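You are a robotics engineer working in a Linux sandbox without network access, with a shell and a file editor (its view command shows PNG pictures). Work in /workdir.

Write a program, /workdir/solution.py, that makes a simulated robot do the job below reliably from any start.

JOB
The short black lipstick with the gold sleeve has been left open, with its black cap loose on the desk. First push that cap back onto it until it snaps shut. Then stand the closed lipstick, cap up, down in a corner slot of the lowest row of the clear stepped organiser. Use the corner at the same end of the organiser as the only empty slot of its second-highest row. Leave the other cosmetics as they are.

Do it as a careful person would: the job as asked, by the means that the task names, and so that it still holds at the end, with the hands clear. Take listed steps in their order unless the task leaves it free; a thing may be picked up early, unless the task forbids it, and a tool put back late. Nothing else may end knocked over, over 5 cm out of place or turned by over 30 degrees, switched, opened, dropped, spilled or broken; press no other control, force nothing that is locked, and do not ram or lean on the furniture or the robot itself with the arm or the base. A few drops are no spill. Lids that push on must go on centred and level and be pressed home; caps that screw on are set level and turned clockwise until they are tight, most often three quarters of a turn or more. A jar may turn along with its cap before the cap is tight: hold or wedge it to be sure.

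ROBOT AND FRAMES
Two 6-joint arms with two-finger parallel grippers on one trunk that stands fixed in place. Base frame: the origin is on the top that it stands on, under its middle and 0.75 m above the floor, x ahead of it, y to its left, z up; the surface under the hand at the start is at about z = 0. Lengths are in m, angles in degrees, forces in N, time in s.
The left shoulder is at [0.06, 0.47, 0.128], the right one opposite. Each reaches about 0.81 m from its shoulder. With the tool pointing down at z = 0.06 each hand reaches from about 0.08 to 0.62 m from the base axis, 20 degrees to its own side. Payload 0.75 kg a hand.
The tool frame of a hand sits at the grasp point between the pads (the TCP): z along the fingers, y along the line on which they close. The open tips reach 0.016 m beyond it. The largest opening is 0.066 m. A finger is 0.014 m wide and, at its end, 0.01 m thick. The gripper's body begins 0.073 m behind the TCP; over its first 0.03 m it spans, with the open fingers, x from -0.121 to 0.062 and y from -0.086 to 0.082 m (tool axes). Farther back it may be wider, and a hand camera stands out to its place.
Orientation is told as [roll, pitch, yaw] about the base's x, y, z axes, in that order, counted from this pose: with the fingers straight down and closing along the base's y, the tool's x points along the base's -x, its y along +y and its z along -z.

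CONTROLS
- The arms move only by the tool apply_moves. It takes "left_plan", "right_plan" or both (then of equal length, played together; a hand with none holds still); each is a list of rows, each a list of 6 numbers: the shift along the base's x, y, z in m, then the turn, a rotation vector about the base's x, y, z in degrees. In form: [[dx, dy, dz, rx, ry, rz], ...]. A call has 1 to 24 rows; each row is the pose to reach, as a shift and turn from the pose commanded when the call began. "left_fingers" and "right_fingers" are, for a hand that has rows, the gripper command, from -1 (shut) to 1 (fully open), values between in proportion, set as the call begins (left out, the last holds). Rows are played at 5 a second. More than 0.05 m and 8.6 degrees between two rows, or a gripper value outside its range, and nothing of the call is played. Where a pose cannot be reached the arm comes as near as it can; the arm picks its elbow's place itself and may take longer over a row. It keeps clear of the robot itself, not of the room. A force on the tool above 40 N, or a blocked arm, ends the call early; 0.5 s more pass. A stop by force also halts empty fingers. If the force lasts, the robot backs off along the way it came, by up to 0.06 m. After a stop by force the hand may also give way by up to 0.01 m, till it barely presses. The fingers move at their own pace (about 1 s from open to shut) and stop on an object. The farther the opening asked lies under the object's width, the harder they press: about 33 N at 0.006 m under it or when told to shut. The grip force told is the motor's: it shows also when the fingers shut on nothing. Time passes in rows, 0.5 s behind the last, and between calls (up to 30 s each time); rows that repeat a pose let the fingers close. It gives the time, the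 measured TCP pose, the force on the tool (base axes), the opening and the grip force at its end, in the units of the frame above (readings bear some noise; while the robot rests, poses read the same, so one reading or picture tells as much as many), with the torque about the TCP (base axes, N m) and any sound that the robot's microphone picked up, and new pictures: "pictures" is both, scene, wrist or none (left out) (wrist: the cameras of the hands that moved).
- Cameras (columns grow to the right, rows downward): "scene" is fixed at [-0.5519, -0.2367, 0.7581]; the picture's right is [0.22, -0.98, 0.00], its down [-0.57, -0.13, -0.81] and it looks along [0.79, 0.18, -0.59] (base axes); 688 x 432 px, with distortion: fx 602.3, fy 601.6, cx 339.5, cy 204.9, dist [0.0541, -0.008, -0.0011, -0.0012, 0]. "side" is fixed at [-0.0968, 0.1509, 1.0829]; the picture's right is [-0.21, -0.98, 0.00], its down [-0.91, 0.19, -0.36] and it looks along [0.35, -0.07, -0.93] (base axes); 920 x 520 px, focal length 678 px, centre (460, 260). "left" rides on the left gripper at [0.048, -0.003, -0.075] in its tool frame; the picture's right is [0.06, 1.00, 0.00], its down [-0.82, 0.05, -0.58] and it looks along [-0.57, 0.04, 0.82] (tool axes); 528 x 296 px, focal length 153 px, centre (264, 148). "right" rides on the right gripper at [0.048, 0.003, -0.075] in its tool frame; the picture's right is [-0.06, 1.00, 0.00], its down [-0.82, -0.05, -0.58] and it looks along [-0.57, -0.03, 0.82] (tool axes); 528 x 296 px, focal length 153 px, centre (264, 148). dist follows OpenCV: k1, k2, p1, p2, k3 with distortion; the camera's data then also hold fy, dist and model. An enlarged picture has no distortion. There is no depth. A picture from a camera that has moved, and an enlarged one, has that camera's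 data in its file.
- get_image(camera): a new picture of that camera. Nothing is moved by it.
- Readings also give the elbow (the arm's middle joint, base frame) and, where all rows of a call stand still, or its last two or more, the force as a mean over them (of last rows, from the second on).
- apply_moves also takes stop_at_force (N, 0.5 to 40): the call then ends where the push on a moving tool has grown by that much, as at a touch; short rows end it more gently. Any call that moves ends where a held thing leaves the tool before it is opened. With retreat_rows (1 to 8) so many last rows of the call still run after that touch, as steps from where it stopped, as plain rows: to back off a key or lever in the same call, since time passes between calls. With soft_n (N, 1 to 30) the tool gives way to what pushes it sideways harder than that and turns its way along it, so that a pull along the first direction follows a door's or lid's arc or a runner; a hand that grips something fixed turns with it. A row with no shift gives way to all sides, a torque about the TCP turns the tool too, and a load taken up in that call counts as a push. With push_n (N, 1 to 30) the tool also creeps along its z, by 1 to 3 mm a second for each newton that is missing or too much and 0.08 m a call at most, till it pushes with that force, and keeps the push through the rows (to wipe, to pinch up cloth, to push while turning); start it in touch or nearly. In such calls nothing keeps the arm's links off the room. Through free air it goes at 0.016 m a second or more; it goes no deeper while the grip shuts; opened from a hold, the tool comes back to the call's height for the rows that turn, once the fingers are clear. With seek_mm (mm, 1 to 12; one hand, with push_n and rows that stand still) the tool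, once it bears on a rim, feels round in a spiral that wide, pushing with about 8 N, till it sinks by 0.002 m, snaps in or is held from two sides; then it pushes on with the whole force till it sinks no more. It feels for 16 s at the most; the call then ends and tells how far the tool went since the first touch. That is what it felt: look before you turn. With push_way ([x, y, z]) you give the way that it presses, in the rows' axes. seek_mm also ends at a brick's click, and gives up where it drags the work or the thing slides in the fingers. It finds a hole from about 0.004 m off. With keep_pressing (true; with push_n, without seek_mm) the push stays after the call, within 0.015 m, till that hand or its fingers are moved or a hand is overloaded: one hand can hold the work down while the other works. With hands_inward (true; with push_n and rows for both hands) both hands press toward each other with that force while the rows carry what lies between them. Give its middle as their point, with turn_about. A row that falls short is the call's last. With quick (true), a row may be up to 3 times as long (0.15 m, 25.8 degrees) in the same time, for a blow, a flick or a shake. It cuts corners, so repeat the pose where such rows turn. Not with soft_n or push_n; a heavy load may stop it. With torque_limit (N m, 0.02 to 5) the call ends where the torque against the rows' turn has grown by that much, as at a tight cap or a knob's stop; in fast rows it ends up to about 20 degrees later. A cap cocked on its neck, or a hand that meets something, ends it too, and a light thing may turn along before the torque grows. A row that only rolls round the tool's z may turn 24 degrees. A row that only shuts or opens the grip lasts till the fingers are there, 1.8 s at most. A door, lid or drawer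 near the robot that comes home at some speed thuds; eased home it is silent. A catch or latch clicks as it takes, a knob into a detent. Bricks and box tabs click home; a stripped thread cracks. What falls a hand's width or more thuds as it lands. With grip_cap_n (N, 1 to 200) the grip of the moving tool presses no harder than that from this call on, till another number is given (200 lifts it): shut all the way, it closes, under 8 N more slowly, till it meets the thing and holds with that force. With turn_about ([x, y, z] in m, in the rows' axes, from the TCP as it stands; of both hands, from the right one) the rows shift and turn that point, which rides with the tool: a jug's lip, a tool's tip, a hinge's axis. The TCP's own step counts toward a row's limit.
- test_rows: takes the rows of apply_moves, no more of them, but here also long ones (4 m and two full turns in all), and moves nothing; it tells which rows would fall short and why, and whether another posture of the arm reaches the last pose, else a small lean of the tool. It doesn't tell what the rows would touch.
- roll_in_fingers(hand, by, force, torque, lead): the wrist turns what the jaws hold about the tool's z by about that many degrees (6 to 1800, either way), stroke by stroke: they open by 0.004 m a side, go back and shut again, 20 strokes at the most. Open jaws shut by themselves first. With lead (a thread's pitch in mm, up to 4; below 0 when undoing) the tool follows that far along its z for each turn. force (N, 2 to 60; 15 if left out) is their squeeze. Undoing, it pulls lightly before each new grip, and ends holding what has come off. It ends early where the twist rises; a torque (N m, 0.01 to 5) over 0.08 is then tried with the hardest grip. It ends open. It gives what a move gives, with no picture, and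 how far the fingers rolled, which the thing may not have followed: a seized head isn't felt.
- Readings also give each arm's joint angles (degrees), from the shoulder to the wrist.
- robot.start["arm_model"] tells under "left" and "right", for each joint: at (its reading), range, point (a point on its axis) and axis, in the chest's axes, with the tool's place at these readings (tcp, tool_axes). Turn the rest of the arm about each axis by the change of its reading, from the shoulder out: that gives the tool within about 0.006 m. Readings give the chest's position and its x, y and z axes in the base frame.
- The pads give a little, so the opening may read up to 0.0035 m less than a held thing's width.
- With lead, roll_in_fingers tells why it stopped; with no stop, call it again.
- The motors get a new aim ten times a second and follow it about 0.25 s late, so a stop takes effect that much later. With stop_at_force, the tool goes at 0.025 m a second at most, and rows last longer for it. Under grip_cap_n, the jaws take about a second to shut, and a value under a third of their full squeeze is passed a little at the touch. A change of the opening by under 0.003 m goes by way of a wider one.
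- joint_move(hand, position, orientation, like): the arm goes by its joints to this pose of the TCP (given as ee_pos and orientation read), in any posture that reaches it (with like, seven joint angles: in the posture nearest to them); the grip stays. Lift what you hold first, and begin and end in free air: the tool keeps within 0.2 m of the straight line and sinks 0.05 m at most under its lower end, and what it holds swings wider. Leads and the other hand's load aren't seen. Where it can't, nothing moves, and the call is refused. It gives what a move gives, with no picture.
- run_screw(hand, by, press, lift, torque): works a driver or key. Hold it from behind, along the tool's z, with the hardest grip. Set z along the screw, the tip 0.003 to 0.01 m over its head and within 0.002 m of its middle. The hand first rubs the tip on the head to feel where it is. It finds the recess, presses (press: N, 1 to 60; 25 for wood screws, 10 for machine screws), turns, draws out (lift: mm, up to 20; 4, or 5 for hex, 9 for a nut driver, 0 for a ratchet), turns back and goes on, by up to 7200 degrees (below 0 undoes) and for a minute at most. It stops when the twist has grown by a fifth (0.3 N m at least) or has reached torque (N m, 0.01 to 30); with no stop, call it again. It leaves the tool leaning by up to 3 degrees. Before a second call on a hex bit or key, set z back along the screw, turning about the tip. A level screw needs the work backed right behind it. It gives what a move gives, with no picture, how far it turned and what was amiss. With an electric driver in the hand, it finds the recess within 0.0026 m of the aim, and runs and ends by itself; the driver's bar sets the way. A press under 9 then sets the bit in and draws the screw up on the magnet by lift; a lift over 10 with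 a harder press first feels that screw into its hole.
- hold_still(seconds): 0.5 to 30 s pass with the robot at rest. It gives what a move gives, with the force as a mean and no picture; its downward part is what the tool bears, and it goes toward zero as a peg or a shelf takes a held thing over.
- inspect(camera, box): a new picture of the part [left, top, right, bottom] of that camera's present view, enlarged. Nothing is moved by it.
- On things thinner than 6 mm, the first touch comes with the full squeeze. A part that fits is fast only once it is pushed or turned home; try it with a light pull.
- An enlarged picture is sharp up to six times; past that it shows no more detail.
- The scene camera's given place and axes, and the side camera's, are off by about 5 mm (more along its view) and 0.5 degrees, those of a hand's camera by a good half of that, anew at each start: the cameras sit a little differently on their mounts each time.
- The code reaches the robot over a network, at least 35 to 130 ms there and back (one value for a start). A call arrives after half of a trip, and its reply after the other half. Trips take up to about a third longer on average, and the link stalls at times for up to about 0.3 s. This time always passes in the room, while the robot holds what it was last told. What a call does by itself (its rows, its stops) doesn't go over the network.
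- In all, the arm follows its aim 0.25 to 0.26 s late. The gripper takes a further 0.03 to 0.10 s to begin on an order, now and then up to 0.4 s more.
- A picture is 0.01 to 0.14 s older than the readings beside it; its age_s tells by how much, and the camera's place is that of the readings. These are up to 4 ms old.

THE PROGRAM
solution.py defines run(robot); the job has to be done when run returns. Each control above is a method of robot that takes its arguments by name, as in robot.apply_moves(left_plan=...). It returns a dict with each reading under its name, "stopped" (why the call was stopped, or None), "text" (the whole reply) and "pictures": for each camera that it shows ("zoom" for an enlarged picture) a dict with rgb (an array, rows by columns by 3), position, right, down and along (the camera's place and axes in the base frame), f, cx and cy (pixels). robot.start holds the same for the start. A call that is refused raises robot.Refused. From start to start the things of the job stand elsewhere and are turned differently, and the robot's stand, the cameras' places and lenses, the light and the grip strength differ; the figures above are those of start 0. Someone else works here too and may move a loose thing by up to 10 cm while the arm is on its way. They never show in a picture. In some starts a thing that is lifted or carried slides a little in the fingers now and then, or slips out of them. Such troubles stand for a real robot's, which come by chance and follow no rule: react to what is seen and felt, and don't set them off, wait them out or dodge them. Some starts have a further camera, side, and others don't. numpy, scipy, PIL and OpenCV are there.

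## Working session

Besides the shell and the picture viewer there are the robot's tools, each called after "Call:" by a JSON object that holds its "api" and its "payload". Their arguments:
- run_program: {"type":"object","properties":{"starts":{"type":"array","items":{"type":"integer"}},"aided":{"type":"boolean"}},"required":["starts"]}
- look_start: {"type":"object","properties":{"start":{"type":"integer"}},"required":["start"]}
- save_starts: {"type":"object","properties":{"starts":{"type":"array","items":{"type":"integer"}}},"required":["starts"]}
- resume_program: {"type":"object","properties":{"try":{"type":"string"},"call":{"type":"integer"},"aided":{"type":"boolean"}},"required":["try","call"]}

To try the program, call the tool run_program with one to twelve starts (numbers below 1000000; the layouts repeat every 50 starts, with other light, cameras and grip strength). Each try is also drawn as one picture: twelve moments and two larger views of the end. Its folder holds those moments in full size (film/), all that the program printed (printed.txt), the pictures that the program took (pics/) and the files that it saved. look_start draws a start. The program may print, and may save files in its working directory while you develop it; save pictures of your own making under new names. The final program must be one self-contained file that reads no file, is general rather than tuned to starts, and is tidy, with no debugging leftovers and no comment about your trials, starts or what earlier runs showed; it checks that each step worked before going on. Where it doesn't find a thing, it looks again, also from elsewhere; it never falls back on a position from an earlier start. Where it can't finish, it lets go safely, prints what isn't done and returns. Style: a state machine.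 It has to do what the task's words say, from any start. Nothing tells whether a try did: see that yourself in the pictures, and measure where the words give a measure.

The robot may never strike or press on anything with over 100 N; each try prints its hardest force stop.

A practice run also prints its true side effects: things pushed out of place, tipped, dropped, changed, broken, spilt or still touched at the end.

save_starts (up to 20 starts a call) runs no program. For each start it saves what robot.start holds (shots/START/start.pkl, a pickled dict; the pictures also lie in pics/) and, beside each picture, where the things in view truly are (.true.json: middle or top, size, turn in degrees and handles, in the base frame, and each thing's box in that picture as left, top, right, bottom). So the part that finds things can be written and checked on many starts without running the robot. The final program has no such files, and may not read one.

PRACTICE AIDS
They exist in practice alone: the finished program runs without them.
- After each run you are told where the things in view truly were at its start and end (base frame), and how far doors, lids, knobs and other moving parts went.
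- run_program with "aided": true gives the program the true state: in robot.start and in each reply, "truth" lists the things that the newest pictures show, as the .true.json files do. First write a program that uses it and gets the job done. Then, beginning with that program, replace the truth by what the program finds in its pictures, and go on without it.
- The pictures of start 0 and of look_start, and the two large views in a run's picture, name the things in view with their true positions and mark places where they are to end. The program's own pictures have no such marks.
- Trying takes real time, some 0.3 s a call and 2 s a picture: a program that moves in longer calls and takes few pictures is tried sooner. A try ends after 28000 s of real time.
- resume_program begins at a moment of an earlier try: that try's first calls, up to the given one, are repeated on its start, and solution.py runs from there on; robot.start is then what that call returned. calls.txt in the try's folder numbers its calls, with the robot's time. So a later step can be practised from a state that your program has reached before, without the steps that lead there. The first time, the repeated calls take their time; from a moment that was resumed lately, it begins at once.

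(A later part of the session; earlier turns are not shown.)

```bash
cd /workdir && sed -n 1,480p solution.py
```

```text
"""Caps the open black lipstick and stands it in the organiser, with the right arm."""
from collections import Counter
from contextlib import suppress
from functools import cache, partial
from itertools import product
from typing import NamedTuple

import cv2
import numpy as np
from scipy.ndimage import gaussian_filter1d
from scipy.spatial.transform import Rotation

MM = 0.001
UP = np.array([0.0, 0.0, 1.0])
SIDES = np.array([[1, 0, 0], [0, 1, 0], [-1, 0, 0], [0, -1, 0]])

# The lipstick and its cap.
BODY_RADIUS = 9.7 * MM
BASE_HEIGHT = 28 * MM
OPEN_HEIGHT = 50 * MM
CAP_HEIGHT = 41 * MM
CLOSED_HEIGHT = BASE_HEIGHT + CAP_HEIGHT

# The organiser: the rims of its slots form one sloping grid.
ROWS, COLUMNS = 4, 6
ROW_PITCH = 25.55 * MM
COLUMN_PITCH = 25.85 * MM
FRONT_RIM = 17 * MM
ROW_RISE = 13.3 * MM
SLOT_FLOOR = 3 * MM
TALLEST = 160 * MM  # of the things in the upper rows


class Setback(Exception):
    """A step did not turn out as it should."""


# ---------------------------------------------------------------- geometry

def norm(v):
    return np.linalg.norm(v, axis=-1)


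def unit(v):
    return v / np.maximum(norm(v), 1e-12)[..., None]


def dot(a, b):
    return (a * b).sum(-1)


def across(v, axis=UP):
    """The part of v that is square to the axis."""
    return v - dot(v, axis)[..., None] * axis


def rotation(vector):
    return Rotation.from_rotvec(vector).as_matrix()


def turn_between(start, end):
    return Rotation.from_matrix(end @ start.T).as_rotvec()


def angle_between(a, b):
    return np.degrees(np.arctan2(norm(np.cross(a, b)), a @ b))


def aligning(a, b):
    """The least rotation that takes direction a to direction b."""
    return rotation(unit(np.cross(a, b)) * np.radians(angle_between(a, b)))


def tool_axes(yaw, lean=0.0, roll=0.0):
    """Tool orientation; a positive lean brings the wrist over to the camera's side."""
    turned = Rotation.from_euler("xyz", [roll, -lean, yaw], degrees=True)
    return turned.as_matrix() @ np.diag([-1.0, 1.0, -1.0])


class Pose(NamedTuple):
    """A place and axes (as columns). A thing's place is the middle of its foot, its axis is z."""
    p: np.ndarray
    R: np.ndarray = np.eye(3)

    @property
    def axis(self):
        return self.R[:, 2]

    @property
    def heading(self):
        """Degrees from straight ahead to the x axis."""
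        return np.degrees(np.arctan2(self.R[1, 0], self.R[0, 0]))

    @property
    def stands(self):
        return self.axis[2] > 0.7

    def at(self, height):
        return self.p + height * self.axis

    def shifted(self, by):
        return Pose(self.p + by, self.R)

    def local(self, points):
        return (points - self.p) @ self.R

    def world(self, points):
        return self.p + points @ self.R.T

    def into(self, frame):
        return Pose(frame.local(self.p), frame.R.T @ self.R)

    def out_of(self, frame):
        return Pose(frame.world(self.p), frame.R @ self.R)

    def hides(self, points, eye, radius, low, high):
        """Which points a cylinder on this axis covers, seen from the eye."""
        start, way = points - self.p, eye - points
        flat_start, flat_way = across(start, self.axis), across(way, self.axis)
        a, b = dot(flat_way, flat_way) + 1e-15, dot(flat_start, flat_way)
        root = np.sqrt(np.maximum(b * b - a * (dot(flat_start, flat_start) - radius ** 2), 0))
        ends = [(h - start @ self.axis) / (way @ self.axis + 1e-12) for h in (low, high)]
        enters = np.maximum(np.maximum((-b - root) / a, np.minimum(*ends)), 0.002)
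        return enters < np.minimum((-b + root) / a, np.maximum(*ends))


# ---------------------------------------------------------------- pictures

FLARE = 12  # added to brightness wherever ratios are taken, so that grain in the dark counts little


def shade(brightness):
    return np.log(brightness + FLARE)


def blurred(image, pixels):
    return cv2.GaussianBlur(image, (0, 0), pixels)


class View:
    """A picture with its camera."""

    def __init__(self, picture):
        self.rgb = np.asarray(picture["rgb"], np.float32)
        self.grey = self.rgb.mean(2)
        self.gold = self.rgb[..., 0] - self.rgb[..., 2]
        self.size = np.array(self.grey.shape[::-1])
        self.eye = np.array(picture["position"], float)
        self.axes = Rotation.from_matrix(
            [picture["right"], picture["down"], picture["along"]]).as_matrix()
        self.focal = np.array([picture["f"], picture.get("fy") or picture["f"]], float)
        self.centre = np.array([picture["cx"], picture["cy"]]) - 0.5
        self.distortion = picture.get("dist")

    def project(self, points):
        local = (points - self.eye) @ self.axes.T
        flat = local[..., :2] / np.maximum(local[..., 2:], 1e-3)
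        if self.distortion is not None:
            k1, k2, p1, p2, k3 = self.distortion
            r2 = np.minimum(dot(flat, flat), 4.0)[..., None]
            gain = 1 + r2 * (k1 + r2 * (k2 + r2 * k3)) + 2 * (flat @ [p2, p1])[..., None]
            flat = flat * gain + r2 * np.array([p2, p1])
        return flat * self.focal + self.centre

    def shows(self, pixels, margin=3):
        return ((pixels > margin) & (pixels < self.size - 1 - margin)).all(-1)

    def pixel_size(self, point):
        return max((point - self.eye) @ self.axes[2], 0.01) / self.focal[0]


def sample(image, pixels):
    """The image's values at the pixels, interpolated."""
    flat = pixels.reshape(-1, 2).astype(np.float32)
    rows = np.resize(flat, (len(flat) // 4096 + 1, 4096, 2))
    values = cv2.remap(image, rows, None, cv2.INTER_LINEAR, borderMode=cv2.BORDER_REPLICATE)
    return values.ravel()[:len(flat)].reshape(pixels.shape[:-1])


def enlarge(robot, name, camera, points, margin):
    """An enlarged picture of the points, with so many metres to spare around them."""
    pixels = camera.project(np.array(points))
    spare = margin / camera.pixel_size(np.mean(points, 0))
    share = np.clip(((np.ptp(pixels, axis=0) + 2 * spare) / camera.size).max(), 1 / 6, 1)
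    size = np.floor(share * camera.size)
    corner = np.clip(np.round((pixels.min(0) + pixels.max(0) - size) / 2), 0, camera.size - size)
    box = [int(edge) for edge in (*corner, *(corner + size))]
    return View(robot.inspect(camera=name, box=box)["pictures"]["zoom"])


def edge_offsets(view, model, points, tangents, normals, reach):
    """Per point: pixels to the model's nearest edge, pixels per metre that way, and a weight."""
    pixels = view.project(points)
    along = unit(view.project(points + 1e-4 * tangents) - pixels)
    out = along[:, ::-1] * [1, -1]
    scale = dot(view.project(points + 1e-4 * normals) - pixels, out) / 1e-4
    out *= np.sign(scale)[:, None]
    steps = np.arange(-reach - 8, reach + 8.01, 0.5)
    grid = (pixels[:, None, None] + steps[:, None, None] * out[:, None, None]
            + np.array([[-1.5], [0], [1.5]]) * along[:, None, None])
    strength = model.strength(view, grid, view.pixel_size(points.mean(0)))
    peaks = (strength >= np.roll(strength, 1, 1)) & (strength >= np.roll(strength, -1, 1))
    merit = peaks * strength * np.exp(-0.5 * (steps / reach) ** 2)
    rows, best = np.arange(len(points)), np.where(np.abs(steps) > reach, -1e9, merit).argmax(1)
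    before, top, after = (strength[rows, best + k] for k in (-1, 0, 1))
    fine = 0.5 * (before - after) / np.minimum(before - 2 * top + after, -1e-6)
    weight = np.minimum(top, 1) * (peaks[rows, best] & (top > 0.17) & view.shows(pixels))
    return steps[best] + 0.5 * np.clip(fine, -1, 1), np.abs(scale), weight


def fit(view, model, guess, hidden=None, slack=2 * MM, tilt=10.0):
    """Fits the model's edges to the picture's. Gives its pose and the share of edges that agree.

    slack is how far off the guess may be in the picture, tilt how stiffly its axes are held.
    """
    pose = guess
    prior = np.diag([1e4] * 3 + [np.radians(tilt) ** -2] * 3)
    for reach in [*np.geomspace(max(slack / view.pixel_size(guess.p), 2.0), 2.0, 5), 2.0]:
        points, tangents, normals, seen = model.outline(pose, view.eye)
        offsets, scale, weight = edge_offsets(view, model, points, tangents, normals, reach)
        seen = seen & view.shows(view.project(points))
        if hidden:
            seen &= ~hidden(points, view.eye)
        jacobian = np.c_[normals, np.cross(points - pose.p, normals)] * scale[:, None]
        pull = prior @ np.r_[guess.p - pose.p, turn_between(pose.R, guess.R)]
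        step = np.zeros(6)
        for _ in range(6):
            trust = weight * seen / (1 + ((offsets - jacobian @ step) / (0.2 * reach)) ** 2)
            step = np.linalg.solve(jacobian.T @ (jacobian * trust[:, None]) + prior,
                                   jacobian.T @ (trust * offsets) + pull)
        pose = Pose(pose.p + step[:3], rotation(step[3:]) @ pose.R)
    agree = seen & (weight > 0) & (np.abs(offsets - jacobian @ step) < 1.2)
    return pose, agree.sum() / max(seen.sum(), 0.3 * len(seen))


def best_fit(view, model, guesses, hidden=None, slack=3 * MM, **options):
    """The best of the fits from several guesses."""
    fits = [fit(view, model, guess, hidden, slack, **options) for guess in guesses]
    return max(fits, key=lambda entry: entry[1], default=(None, 0))


def best_apart(scored, count, distance, height=0.0):
    """The best of the scored poses that lie so far from each other at that height; best first."""
    chosen = []
    for _, pose in sorted(scored, key=lambda entry: -entry[0]):
        if all(norm(pose.at(height) - other.at(height)) > distance for other in chosen):
            chosen.append(pose)
        if len(chosen) == count:
            break
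    return chosen


# ---------------------------------------------------------------- the cap and the lipstick

DARK, BRIGHT, GOLD = (1, 0), (-1, 0), (0, -1)  # how grey and gold change outward over an edge
FOOT, SIDE, TOP = -1, 0, 1


class Round:
    """The outline of a round thing.

    Each edge is (part, radius, height or span of heights, rounding, contrast), in mm. The part
    is a cylinder's side or the circle at one of its ends. Where the thing is made of several
    cylinders, the solids (radius, low, high) tell how each hides the edges of the others; a plain
    thing is one cylinder, whose outline is the same either way round.
    """

    def __init__(self, name, height, grip, edges, solids=()):
        self.name, self.height, self.grip = name, height, grip
        self.solids, self.plain = np.array(solids) * MM, not solids
        rows = []
        for part, radius, span, rounding, contrast in edges:
            heights = np.resize(np.linspace(np.min(span), np.max(span), 16), 32)
            rows += [(part, t, radius * MM, z * MM, rounding * MM, *contrast)
                     for t, z in zip(np.linspace(-1, 1, 32), heights)]
        self.table = np.array(rows)

    def outline(self, pose, eye, pick=slice(None)):
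        """Edge points, tangents, outward normals and visibility; pose.p may hold many places."""
        part, t, radius, height, rounding = self.table[pick, :5].T[..., None]
        foot, axis = pose.p[..., None, :], pose.axis
        toward = across(eye - foot, axis)
        grazing = np.arccos(np.minimum(radius / norm(toward)[..., None], 1))
        facing = part * (dot(eye - foot, axis)[..., None] - height) > 0
        bearing = np.where(facing, np.pi + t * (np.pi - grazing),
                           grazing * np.where(part == SIDE, np.sign(t), 0.95 * t))
        outward = np.cos(bearing) * unit(toward) + np.sin(bearing) * np.cross(axis, unit(toward))
        points = foot + radius * outward + height * axis
        tangents = np.where(part == SIDE, axis, np.cross(axis, outward))
        normals = unit(np.cross(tangents, points - eye))
        normals *= np.sign(dot(normals, outward + part * axis))[..., None]
        points = points + rounding * normals
        seen = np.ones(points.shape[:-1], bool)
        for width, low, high in self.solids:
            own = (low <= height[:, 0]) & (height[:, 0] <= high)
            seen &= own | ~Pose(foot, pose.R).hides(points, eye, width, low, high)
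        return points, tangents, normals, seen

    def strength(self, view, grid, pixel_size):
        """How strong an edge of the right contrast each line of samples crosses."""
        profile = sum(self.table[:, [5 + k]] * sample(image, grid).mean(2)
                      for k, image in enumerate((view.grey, view.gold)))
        return gaussian_filter1d(profile, 1.4, axis=1, order=1) / 6

    def likeness(self, view, poses, gap, hidden):
        """How well the picture shows the thing at each place, by the contrast over its outline."""
        pick = slice(2, None, 4)
        points, _, normals, seen = self.outline(poses, view.eye, pick)
        inner, outer = view.project(points - gap * normals), view.project(points + gap * normals)
        blur = max(0.3 * gap / view.pixel_size(poses.p.mean(0)), 0.4)
        grey = blurred(shade(view.grey), blur) / 0.6
        gold = blurred(view.gold / (view.grey + FLARE), blur) / 0.25
        step = sum(self.table[pick, 5 + k] * (sample(image, outer) - sample(image, inner))
                   for k, image in enumerate((grey, gold)))
        if hidden:
            seen &= ~hidden(points, view.eye)
        return dot(np.clip(step, -1, 1), seen & view.shows(outer)) / np.maximum(seen.sum(-1), 12)

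    def peaks(self, view, guess, radius, hidden):
        """Scored poses that the picture suggests, from the guess moved over the desk."""
        gap = max(2.2 * MM, 1.3 * view.pixel_size(guess.p))
        steps = np.arange(-radius, radius, 0.6 * gap)
        feet = guess.p + np.stack(np.meshgrid(steps, steps, [0.0]), -1).reshape(-1, 3)
        toward = unit(across(view.eye - feet, guess.axis))
        body, aside = feet + 10 * MM * guess.axis + 7 * MM * toward, np.cross(guess.axis, toward)
        pixels = view.project(body + np.array([0, -15 * MM, 15 * MM])[:, None, None] * aside)
        middle, left, right = sample(view.grey, pixels) + FLARE
        feet = feet[(middle < 0.65 * np.maximum(left, right)) & view.shows(pixels[0])]
        if not len(feet):
            return
        scores = np.hstack([self.likeness(view, Pose(batch, guess.R), gap, hidden)
                            for batch in np.array_split(feet, len(feet) // 1500 + 1)])
        while scores.max() > 0.55:
            distance = norm(feet - feet[scores.argmax()])
            weights = (distance < 2 * gap) * np.maximum(scores - scores.max() + 0.08, 0)
            yield scores.max(), Pose(weights @ feet / weights.sum(), guess.R)
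            scores[distance < 2 * BODY_RADIUS] = 0

    def search(self, view, guesses, radius, hidden=None, count=1):
        """The likeliest poses within the radius of the guesses; best first."""
        scored = [peak for guess in guesses for peak in self.peaks(view, guess, radius, hidden)]
        return best_apart(scored, count, BODY_RADIUS, self.height / 2)

    def attitudes(self, thing):
        """Two lists of guesses at the thing's place: standing, and lying in any direction."""
        place = thing.p if thing.stands else thing.at(self.height / 2) - BODY_RADIUS * UP
        lying = [Rotation.from_euler("yz", [90, heading], degrees=True).as_matrix()
                 for heading in range(0, 180 if self.plain else 360, 12)]
        return [Pose(place)], [Pose(place + BODY_RADIUS * UP - self.height / 2 * axes[:, 2], axes)
                               for axes in lying]

    def flipped(self, thing):
        return Pose(thing.at(self.height), thing.R * [1, -1, -1])

    def right_way_round(self, view, thing):
        """A lying thing's pose, told from its nearer end: the foot has a hole or a red label."""
        near, far = sorted((thing, self.flipped(thing)), key=lambda pose: norm(pose.p - view.eye))
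        line = view.project(near.at(np.arange(-10, 4)[:, None] * MM))
        red, green, _ = (sample(channel, line) + FLARE for channel in cv2.split(view.rgb))
        return near if shows_hole(view, near) or np.percentile(red / green, 80) > 1.25 else far


def shows_hole(view, thing):
    """Whether the thing's foot faces the camera and is much darker within its rim than on it."""
    toward = view.eye - thing.p
    arc = [rotation(turn * thing.axis) @ unit(across(toward, thing.axis))
           for turn in np.linspace(-1.8, 1.8, 25)]
    radii = np.array([3, 8, 8.5, 9])[:, None, None] * MM
    middle, *rim = sample(view.grey, view.project(thing.p + radii * arc))
    return toward @ thing.axis < 0 and np.median(middle) < 0.5 * np.median(np.max(rim, 0))


CAP = Round("cap", CAP_HEIGHT, 33 * MM,
            [(FOOT, 9.4, 0.3, 0.3, DARK), (SIDE, 9.7, (2, 39), 0, DARK),
             (TOP, 8.45, 39.7, 1.25, DARK)])
OPEN = Round("open lipstick", OPEN_HEIGHT, 26 * MM,
             [(FOOT, 8.3, 1.7, 1.4, DARK), (SIDE, 9.7, (3, 27), 0, DARK),
              (TOP, 8.9, 27.1, 0.8, DARK), (FOOT, 7.65, 28, 0, BRIGHT),
              (SIDE, 7.45, (33, 49), 0, GOLD), (TOP, 7.2, 49.5, 0.4, GOLD)],
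             solids=[(10.2, 0, 27.5), (8.2, 28, 50)])
CLOSED = Round("closed lipstick", CLOSED_HEIGHT, BASE_HEIGHT + CAP.grip,
               [(FOOT, 8.3, 1.7, 1.4, DARK), (SIDE, 9.7, (3, 27), 0, DARK),
                (SIDE, 9.7, (30, 67), 0, DARK), (TOP, 8.45, 67.7, 1.25, DARK)])

# ---------------------------------------------------------------- the organiser

def rim_points(rows, columns):
    """Points on the plane of the rims, in the organiser's frame, by row and column lines.

    That frame lies on the desk under the middle of the front rim, with x toward the back.
    """
    rows, columns = (grid.ravel() for grid in np.meshgrid(rows, columns))
    return np.c_[rows * ROW_PITCH, (columns - COLUMNS / 2) * COLUMN_PITCH,
                 FRONT_RIM + rows * ROW_RISE]


def among_tall_things(organiser, points):
    """Whether any point is in the space of the filled rows, or of what stands behind them."""
    x, _, z = organiser.local(points).T
    return np.any((x > (ROWS - 2) * ROW_PITCH) & (z < TALLEST))


def between_lines(first, last):
    """Places along a line of slots that keep off the crossings."""
    return (np.arange(first, last)[:, None] + np.linspace(0.18, 0.82, 5)).ravel()


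class Rims:
    """Stretches of the organiser's rims, which show as thin bright lines."""

    def __init__(self, lengthwise, rising):
        self.points = np.vstack([lengthwise, rising])
        self.tangents = np.repeat([[0, 1, 0], unit(np.array([ROW_PITCH, 0, ROW_RISE]))],
                                  [len(lengthwise), len(rising)], axis=0)

    def outline(self, pose, eye):
        points, tangents = pose.world(self.points), self.tangents @ pose.R.T
        return points, tangents, unit(np.cross(tangents, points - eye)), np.ones(len(points), bool)

    def strength(self, view, grid, pixel_size):
        """How much brighter each sample is than both of its sides."""
        width = np.clip(2 * MM / pixel_size, 1.5, 7.0)
        profile = gaussian_filter1d(shade(sample(view.grey, grid).mean(2)), 0.7 * width, axis=1)
        sides = [np.roll(profile, way * int(round(2 * width)), 1) for way in (-1, 1)]
        return (profile - np.mean(sides, 0)) * (profile > np.maximum(*sides)) / 0.12

    def showing(self, view, pose):
        """For each point, how clearly the picture has a line there."""
        reach = max(0.8 * MM / view.pixel_size(pose.p), 1.0)
        return edge_offsets(view, self, *self.outline(pose, view.eye)[:3], reach)[2]


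LOW_RIMS = Rims(rim_points(range(3), between_lines(0, COLUMNS)),
                rim_points(between_lines(0, 2), range(COLUMNS + 1)))
NO_RIMS = (Rims(rim_points([-1], between_lines(0, COLUMNS)),
                rim_points(between_lines(-1, 0), range(COLUMNS + 1))),
           Rims(rim_points(range(3), between_lines(-1, 0)), rim_points(between_lines(0, 2), [-1])),
           Rims(rim_points(range(3), between_lines(COLUMNS, COLUMNS + 1)),
                rim_points(between_lines(0, 2), [COLUMNS + 1])))


def line_map(layer, degrees):
    """Where a map of the desk has a thin bright line that runs in the given direction."""
    way = np.array([np.sin(np.radians(degrees)), np.cos(np.radians(degrees))])
    stroke, flanks = np.zeros((7, 7), np.float32), np.zeros((7, 7), np.uint8)
    cv2.line(stroke, *np.round(3 + np.outer([-3, 3], way)).astype(int).tolist(), 1.0)
    flanks[tuple(np.round(3 + np.outer([-2.4, 2.4], way * [1, -1])).astype(int).T)] = 1
    along = cv2.filter2D(layer, -1, stroke / stroke.sum())
    lift = np.clip((along - cv2.dilate(along, flanks, borderType=cv2.BORDER_REFLECT)) / 0.05, 0, 1)
    return cv2.blur(cv2.dilate(lift, np.ones((2, 2))), (2, 2), anchor=(0, 0))


def grid_candidates(view, centre, radius, yaws, heights, count=8, cell=1.6 * MM):
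    """Poses on the desk that put the most of the lower rims on bright lines; best first."""
    rims = Rims(rim_points(range(3), np.arange(0.5, COLUMNS)),
                rim_points([0.25, 0.75, 1.25, 1.75], range(COLUMNS + 1)))
    size, border = 2 * int(radius / cell) + 1, int(norm(rims.points).max() / cell) + 2
    steps = (np.arange(size + 2 * border) - size // 2 - border) * cell
    desk = centre + np.stack(np.broadcast_arrays(steps[:, None], steps, 0.0), -1)
    smooth = blurred(shade(view.grey), 0.4 * cell / view.pixel_size(centre))

    @cache
    def layer(z):
        return sample(smooth, view.project(desk + z * UP))

    @cache
    def lines(z, degrees):
        return line_map(layer(z), degrees)

    found = []
    for height, yaw in product(heights, yaws):
        axes = rotation(np.radians(yaw) * UP)
        points, tangents, _, _ = rims.outline(Pose(centre + height * UP, axes), view.eye)
        rays = points - view.eye
        seen_as = tangents - rays * tangents[:, 2:] / rays[:, 2:]
        directions = np.round(np.degrees(np.arctan2(seen_as[:, 1], seen_as[:, 0])) / 15) % 12 * 15
        corners = np.round((points - centre) / cell).astype(int) + border
        score = sum(lines(z, degrees)[i:i + size, j:j + size]
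                    for (i, j, _), z, degrees in zip(corners, points[:, 2], directions))
        score /= len(points)
```

```bash
cd /workdir && sed -n 481,930p solution.py
```

```text
        peaks = score == cv2.dilate(score, np.ones((9, 9)))
        found += [(score[i, j], Pose(desk[i + border, j + border] + height * UP, axes))
                  for i, j in np.argwhere(peaks & (score > max(0.7 * score.max(), 0.3)))]
    return best_apart(found, count, 12 * MM)


def find_organiser(view, centre, radius, yaws, heights=(0.0,), tilt=0.1, hidden=None,
                   in_view=0.9, least=0.5):
    """The organiser's pose: where its grid fits and goes no farther than it should. Or None."""
    best = None
    for guess, shift in product(grid_candidates(view, centre, radius, yaws, heights), (0, 3, -3)):
        guess = guess.shifted(shift * MM * guess.R[:, 0])
        pose, share = fit(view, LOW_RIMS, guess, hidden, slack=3 * MM, tilt=tilt)
        merit = share - 0.5 * max(rims.showing(view, pose).mean() for rims in NO_RIMS)
        if merit > least and view.shows(view.project(pose.world(LOW_RIMS.points))).mean() > in_view:
            best, least = pose, merit
    return best


def corner_column(view, organiser):
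    """The end column on the side of the second-highest row's only empty slot; None if unclear.

    A thing shows its foot in the front half of its slot; an empty slot looks like the lower ones.
    """
    channels = cv2.split(shade(blurred(view.rgb, 1)))

    def colours(row, column):
        points = rim_points(row + np.linspace(0.1, 0.55, 10), column + np.linspace(0.2, 0.8, 12))
        pixels = view.project(organiser.world(points))
        return np.stack([sample(channel, pixels) for channel in channels], -1)

    tints = []
    for column in range(COLUMNS):
        change = colours(ROWS - 2, column) - np.median(colours(ROWS - 3, column), 0)
        tint = np.maximum(np.ptp(change, axis=1), np.abs(change.mean(1)) / 5)
        tints.append(np.percentile(tint, 75))
    palest, next_palest = sorted(tints)[:2]
    if palest > 0.08 or next_palest < 2 * palest + 0.02:
        return None
    return 0 if np.argmin(tints) < COLUMNS / 2 else COLUMNS - 1


# ---------------------------------------------------------------- the arms

class Arm:
    """One arm. Its commands lead each joint by that joint's sag and friction."""

    FRICTION = np.radians([0.15, 0.26, 0.42, 0.1, 0.2, 0.14])
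    LOAD_FRICTION = np.radians([0, 1.8, 0, 0, 0, 0])  # per metre of the tool's lever
    SAG = np.radians([0, 2.75, 1.27, 2.35, 1.25, 0])  # likewise
    WIDEST = 66 * MM

    def __init__(self, robot, side):
        self.robot, self.side = robot, side
        model, chest = robot.start["arm_model"][side], np.array(robot.start["chest position"])
        self.real = [i for i, axis in enumerate(model["axis"]) if any(axis)]
        self.joint_axes = unit(np.array(model["axis"])[self.real])
        self.joint_points = np.array(model["point"])[self.real] + chest
        self.model_joints = np.radians(model["at"])[self.real]
        self.model_tool = Pose(np.array(model["tcp"]) + chest,
                               Rotation.from_matrix(np.transpose(model["tool_axes"])).as_matrix())
        self.extra_sag, self.extra_friction = np.zeros((2, 6))
        self.heard = ""
        self.read(robot.start)
        self.commanded = self.pose
        self.camera = View(robot.start["pictures"][side])
        self.mount = Pose((self.camera.eye - self.pose.p) @ self.pose.R,
                          self.camera.axes @ self.pose.R)

    def read(self, reply):
        roll, pitch, yaw = reply[self.side + "_orientation"]
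        self.pose = Pose(np.array(reply[self.side + "_ee_pos"]), tool_axes(yaw, -pitch, roll))
        angles = np.radians(reply[self.side + "_joint angles"])[self.real]
        self.joints = self.refine(self.pose, angles)
        self.width = reply[self.side + "_gripper_width"]
        self.heard += reply.get("heard") or ""

    # Kinematics.

    def chain(self, joints):
        """The tool's pose and its Jacobian."""
        turned, moved, lines = np.eye(3), np.zeros(3), []
        changes = joints - self.model_joints
        for axis, point, angle in zip(self.joint_axes, self.joint_points, changes):
            lines.append((turned @ axis, turned @ point + moved))
            turn = rotation(axis * angle)
            moved, turned = moved + turned @ (point - turn @ point), turned @ turn
        tool = Pose(turned @ self.model_tool.p + moved, turned @ self.model_tool.R)
        return tool, np.array([np.r_[np.cross(a, tool.p - p), a] for a, p in lines]).T

    def refine(self, pose, joints):
        """Joint angles for the pose, near the given ones."""
        for _ in range(40):
            tool, jacobian = self.chain(joints)
            error = np.r_[pose.p - tool.p, turn_between(tool.R, pose.R)]
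            step = np.linalg.solve(jacobian.T @ jacobian + 1e-8 * np.eye(6), jacobian.T @ error)
            joints = joints + step * min(1.0, 0.3 / max(np.abs(step).max(), 1e-9))
            if np.abs(step).max() < 1e-6:
                break
        return joints

    def bearing(self, point):
        """Degrees from straight ahead to the point, about this arm's waist."""
        x, y, _ = point - self.joint_points[0]
        return np.degrees(np.arctan2(y, x))

    def solve(self, pose):
        """Joint angles for the pose, with the elbow up and the wrist not flipped."""
        waist, yaw = self.bearing(pose.p), np.degrees(np.arctan2(-pose.R[0, 1], pose.R[1, 1]))
        joints = self.refine(pose, np.radians([waist, 0, 90, 0, 90, waist - yaw]))
        return (joints + np.pi) % (2 * np.pi) - np.pi

    def nudged(self, joints, point, by):
        """The pose that shifts a point which rides with the tool, and leaves the wrist joints."""
        tool, jacobian = self.chain(joints)
        motion = jacobian[:3] + np.cross(jacobian[3:].T, point - tool.p).T
        return self.chain(joints + np.r_[np.linalg.solve(motion[:, :3], by), 0, 0, 0])[0]

    def route(self, start, goal, step):
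        """Joint angles that take the tool along a straight line, easing in and out."""
        first, last = self.chain(start)[0], self.solve(goal)
        stages = [self.chain(joints)[0].R for joints in np.linspace(start, last, 5)]
        turn = 4 * max(norm(turn_between(a, b)) for a, b in zip(stages, stages[1:]))
        turn = max(turn, np.abs(last - start).max())
        count = max(norm(goal.p - first.p) / step, np.degrees(turn) / 6)
        path = []
        for t in np.linspace(0, 1, int(1.5 * count) + 2)[1:]:
            t = t * t * (3 - 2 * t)
            joints = start + t * (last - start)
            on_line = Pose(first.p + t * (goal.p - first.p), self.chain(joints)[0].R)
            path.append(self.refine(on_line, joints))

    def aim(self, joints, way=0):
        """The pose to command so that the joints, each going its way, get there."""
        lever = self.chain(joints)[1][2]
        friction = self.FRICTION + self.LOAD_FRICTION * np.abs(lever) + self.extra_friction
        return self.chain(joints + self.SAG * lever + self.extra_sag + friction * way)[0]

    def rows(self, poses):
        """The poses as shifts and turns from the commanded one; the turns may pass half a turn."""
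        rows, last = [], np.zeros(3)
        for p, R in poses:
            turn = turn_between(self.commanded.R, R)
            last = min(turn, turn - 2 * np.pi * unit(turn), key=lambda option: norm(option - last))
            rows.append(np.r_[p - self.commanded.p, np.degrees(last)].tolist())
        return rows

    def allows(self, rows):
        try:
            reply = self.robot.test_rows(**{self.side + "_plan": rows})
        except self.robot.Refused:
            return False
        return "every row is in reach" in reply["text"]

    def can_reach(self, poses, margin):
        """Whether the arm can go to the first pose and on through the others, with a margin."""
        way = self.route(self.joints, poses[0], 0.05)
        way = [self.chain(joints)[0] for joints in way[len(way) // 6::len(way) // 6 + 1]]
        way += [pose.shifted(margin * side) for pose in poses for side in SIDES]
        return self.allows(self.rows(way))

    # Motion.

    def apply(self, rows, **options):
        reply = self.robot.apply_moves(**{self.side + "_plan": rows}, **options)
        self.read(reply)
        return reply["stopped"] or "out of reach" in reply["text"] and "out of reach"

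    def play(self, poses, **options):
        for first in range(0, len(poses), 24):
            batch = poses[first:first + 24]
            trouble = self.apply(self.rows(batch), **options)
            if trouble:
                self.make_room()
                self.commanded = self.aim(self.joints)
                raise Setback(f"the arm stopped short: {trouble}")
            self.commanded = batch[-1]

    def make_room(self):
        """Where the arm is at the edge of its reach, steps a little away from that edge."""
        free = [side for side in SIDES if self.allows([[*(12 * MM * side).tolist(), 0, 0, 0]])]
        if np.any(np.sum(free, 0)):
            by = 20 * MM if self.pose.p[2] > 0.11 else 7 * MM
            self.apply([[*(by * unit(np.sum(free, 0))).tolist(), 0, 0, 0]] * 2)

    def move(self, goal, step=0.025, free=True, **options):
        """Moves straight to the pose. Short moves through free air trim the leads."""
        start = self.joints
        path = self.route(start, goal, step)
        change = np.diff(np.vstack([start, path]), axis=0)
        ways = np.sign(change) * (np.abs(change).sum(0) > np.radians(0.08))
        aims = [self.aim(joints, way) for joints, way in zip(path, ways)]
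        self.play([*aims, aims[-1], aims[-1], self.aim(path[-1])], **options)
        if np.abs(path[-1] - start).max() > np.radians(5):
            self.extra_sag, self.extra_friction = np.zeros((2, 6))
        elif free:
            short = np.clip(path[-1] - self.joints, -0.01, 0.01)
            self.extra_sag += 0.25 * short
            self.extra_friction += 0.25 * short * ways[-1]

    def travel(self, goal, height, **options):
        """Goes up, over and down to the pose, with the TCP no lower than the height on the way."""
        if self.pose.p[2] < height - 0.02:
            self.move(self.pose.shifted((height - self.pose.p[2]) * UP), step=0.015)
        if goal.p[2] < height - 0.02:
            self.move(goal.shifted((height - goal.p[2]) * UP))
        self.move(goal, **options)

    def nudge(self, point, by, **options):
        self.move(self.nudged(self.joints, point, by), step=4 * MM, **options)

    def settle(self, goal, within=1 * MM):
        for _ in range(4):
            if norm(goal.p - self.pose.p) < within:
                break
            self.nudge(self.pose.p, goal.p - self.pose.p)

    def push(self, way, force, rows):
        """Goes on that way until it presses with the force."""
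        self.play([self.commanded] * rows, push_n=force, push_way=way.tolist())
        self.commanded = self.pose

    def reset_command(self):
        """In free air, after a push or a stop: gives the robot a known pose to count rows from."""
        aim = self.aim(self.joints)
        angles = Rotation.from_matrix(aim.R @ tool_axes(0)).as_euler("xyz", degrees=True)
        with suppress(self.robot.Refused):
            self.read(self.robot.joint_move(hand=self.side, position=aim.p.tolist(),
                                            orientation=angles.tolist()))
            self.commanded = aim

    def opened(self, width):
        """The option of a move that sets the fingers to this width."""
        return {self.side + "_fingers": 2 * width / self.WIDEST - 1}

    def fingers(self, width):
        self.play([self.commanded] * 6, **self.opened(width))

    # The hand's camera.

    def look(self):
        return View(self.robot.get_image(camera=self.side)["pictures"][self.side])

    def zoom(self, points, margin):
        self.camera.eye = self.pose.p + self.pose.R @ self.mount.p
        self.camera.axes = self.mount.R @ self.pose.R.T
        return enlarge(self.robot, self.side, self.camera, points, margin)

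    def pose_in(self, view):
        """The tool's pose when the hand's camera took the picture."""
        axes = view.axes.T @ self.mount.R
        return Pose(view.eye - axes @ self.mount.p, axes)



LEAN = 15.0           # of the tool against the axis of the thing that it grips
LOOK_LEAN = 25.0      # for a first look: from straight above, a glossy side mirrors the desk
LOW_LEAN = -20.0      # for a thing that lies, so that it can be stood up with the same grip
OPENING = 40 * MM
FINGER_WIDTH = 14 * MM
FINGERTIP = 17.5 * MM  # beyond the TCP
TRAVEL_HEIGHT = 0.125  # of the TCP on its way over the desk
IN_SIGHT = np.array([35, 0, 105]) * MM  # in the tool's frame: seen well, past a held cap too
HAND_BODY = np.array(list(product(range(-121, 63, 3), range(-86, 83, 3), (-73, -88, -103)))) * MM


def grip_pose(model, thing, yaw, lean=LEAN, above=0.0):
    """The tool's pose for a grip; at a thing that lies, the fingertips stay just off the desk."""
    forward = tool_axes(yaw)[:, 0]
    turn = aligning(max(UP, forward, -forward, key=lambda way: way @ thing.axis), thing.axis)
    above += 0 if thing.stands else 11 * MM
    return Pose(thing.at(model.grip) + above * turn[:, 2], turn @ tool_axes(yaw, lean))


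def footprint(tool):
    """The part of the desk over which the hand's body is too low to pass a standing lipstick."""
    points = tool.world(HAND_BODY)
    return across(points[points[:, 2] < OPEN_HEIGHT + 5 * MM])


def look_pose(point, yaw, lean=LOOK_LEAN):
    axes = tool_axes(yaw, lean)
    return Pose(point - axes @ IN_SIGHT, axes)


def usual_hold(model):
    """How a thing sits in the tool's frame when it is gripped as planned."""
    return Pose(np.zeros(3)).into(grip_pose(model, Pose(np.zeros(3)), 0))


def holding(held, foot, yaw, up=UP, tilt=0.0):
    """The tool's pose that has a held thing's foot there and its top tilted toward the camera."""
    axes = tool_axes(yaw, LEAN + tilt)
    axis = rotation(np.radians(tilt) * unit(np.cross(up, axes[:, 0]))) @ up
    axes = aligning(axes @ held.axis, axis) @ axes
    return Pose(foot - axes @ held.p, axes)


class Hand(Arm):
    """The working arm. load is the model of what it holds, held that thing's pose in the tool,
    and origin the place on the desk where that stood."""

    load = held = origin = None

    @property
    def thing(self):
        return self.held.out_of(self.pose)

    @property
    def lean(self):
        """Of the tool against the axis of the held thing."""
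        return np.degrees(np.arctan2(-self.held.axis[0], -self.held.axis[2]))

    @property
    def reach_down(self):
        """From the TCP to the held thing's foot, along its axis."""
        return -self.held.p @ self.held.axis

    @property
    def holds_well(self):
        """Whether the thing sits so that it can be worked with."""
        return 7 < self.lean < 30 and abs(self.reach_down - self.load.grip) < 10 * MM

    def resting(self, spot, yaw):
        """The tool's pose that stands the thing on the spot, or lays it if the grip is unfit."""
        steepest = 45 + 0.6 * self.reach_down / MM  # beyond it, the camera would touch the desk
        if -30 < self.lean < steepest + 15:
            return holding(self.held, spot, yaw, tilt=min(steepest - self.lean, 0))
        if abs(self.lean) > 140:  # upside down: on its edge, it tips over when let go
            return holding(self.load.flipped(self.held), spot + 7 * MM * UP, yaw, tilt=42)
        axis = unit(across(tool_axes(yaw) @ self.held.axis))
        return holding(self.held, spot + BODY_RADIUS * UP - self.load.height / 2 * axis, yaw, axis)

    def yaws(self, place, widest=180):
        """Yaws for working at a place; first those that face sideways, where the arm is finest."""
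        offs = sorted(range(-widest, widest + 1, 15), key=abs)
        return [self.bearing(place) - 90 - off for off in offs]

    # Seeing.

    def cover(self, view):
        """Tells which points the fingers and the held thing hide in the picture."""
        tool, half = self.pose_in(view), self.width / 2
        thing = self.load and self.held.out_of(tool)

        def hidden(points, eye):
            start, way = tool.local(eye), (points - eye) @ tool.R
            share = (start[0] - FINGER_WIDTH / 2) / np.maximum(-way[..., 0], 1e-6)
            aside = np.abs(start[1] + share * way[..., 1]) - half
            depth = start[2] + share * way[..., 2]
            covered = (share < 1) & (aside > 0) & (depth < FINGERTIP - 0.75 * aside)
            if thing:
                covered |= thing.hides(points, eye, BODY_RADIUS + 0.5 * MM, -0.5 * MM,
                                       self.load.height)
            return covered

        return hidden

    def spot(self, model, guess, radius, any_way=False):
        """A thing's pose, from a close look within the radius of the guess."""
        view = self.zoom([guess.p, guess.at(model.height)], radius + 12 * MM)
        cover = self.cover(view)
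        likely = []
        for guesses in ([guess], *model.attitudes(guess)) if any_way else ([guess],):
            likely += model.search(view, guesses, radius, cover, count=3)
            pose, share = best_fit(view, model, likely, cover)
            if share > 0.88:
                break
        if share < 0.65:
            raise Setback(f"the {model.name} is not where it was")
        if any_way and not pose.stands and model.plain:
            return model.right_way_round(view, pose)
        return pose

    def fit_held(self, view, model, held, **options):
        tool = self.pose_in(view)

        def behind_fingers(points, eye):
            x, y, z = tool.local(points).T / MM
            return (x < 10) & (np.abs(y) > 6.5) & (z < 18.5)

        pose, share = fit(view, model, held.out_of(tool), behind_fingers, **options)
        return pose.into(tool), share

    def measure_load(self, model=None):
        """Finds how the thing sits in the fingers; model is what it should have become by now."""
        model = model or self.load
        if self.width < 10 * MM:
            self.load = None
            raise Setback(f"the {model.name} is not in the fingers")
        foot = self.load.height - model.height
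        view = self.zoom([self.thing.at(foot - 8 * MM), self.thing.at(self.load.height)], 13 * MM)
        best, (least, leeway) = 0, (0.6, 14 * MM) if model is self.load else (0.85, 7 * MM)
        for swing, slide in product((0, -12, 12, -24, 24), (0, 5, -5, 10)):
            turn = rotation([0, np.radians(swing), 0])
            guess = Pose(turn @ self.held.at(foot - slide * MM), turn @ self.held.R)
            held, share = self.fit_held(view, model, guess, slack=3 * MM, tilt=5)
            if share > best + 0.05 and abs(self.held.local(held.p)[2] - foot) < leeway:
                found, best = held, share
            if best > 0.9:
                break
        if best < least:
            raise Setback(f"the {model.name} cannot be made out in the fingers")
        self.load, self.held = model, found

    def check_way_up(self):
        """Notices if the held cap has its opening at the top, as it may after a fall."""
        turned = self.load.flipped(self.held)
        view = self.zoom([self.pose.world(turned.p)], 20 * MM)
        if shows_hole(view, turned.out_of(self.pose_in(view))):
            self.held = turned

    def follow_load(self, view):
        """Checks in a picture that the thing still sits as it did."""
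        held, share = self.fit_held(view, self.load, self.held, slack=1.5 * MM, tilt=0.3)
        if share < 0.5 or norm(held.p - self.held.p) > 1.2 * MM or self.width < 10 * MM:
            self.measure_load()
        else:
            self.held = Pose(held.p, self.held.R)

    # Handling.

    def way_down(self, model, thing, yaw, lean):
        """Poses for the first look, the approach and the grip."""
        low = grip_pose(model, thing, yaw, lean)
        nearer = 0 if thing.stands else model.height / 3 * tool_axes(yaw)[:, 0]
        return [look_pose(thing.at(model.height / 2) + nearer, yaw), low.shifted(30 * MM * UP), low]

    def choose_grip(self, model, thing, organiser, neighbour):
        """Yaw and lean for a grip that is in reach and keeps the hand off the other things."""
        if thing.stands:
            grips = list(product((LEAN, 25, 35), self.yaws(thing.p)))
        else:
            along = np.degrees(np.arctan2(thing.axis[1], thing.axis[0]))
            grips = [(LOW_LEAN, along), *product((5, 20, 35), (along, along + 180))]
        for margin, (lean, yaw) in product((25, 18, 10, 0), grips):
            way = self.way_down(model, thing, yaw, lean)
            if among_tall_things(organiser, way[-1].world(HAND_BODY)):
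                continue
            if neighbour and margin:
                gap = across(neighbour.p - way[-1].p)
                beside = norm(gap) < 60 * MM and abs(unit(gap) @ tool_axes(yaw)[:, 1]) > 0.6
                if beside or (norm(footprint(way[-1]) - neighbour.p) < 25 * MM).any():
                    continue
            if self.can_reach(way, margin * MM):
                return yaw, lean
        raise Setback(f"the {model.name} is out of reach")

    def grip(self, model, thing, organiser, neighbour):
```

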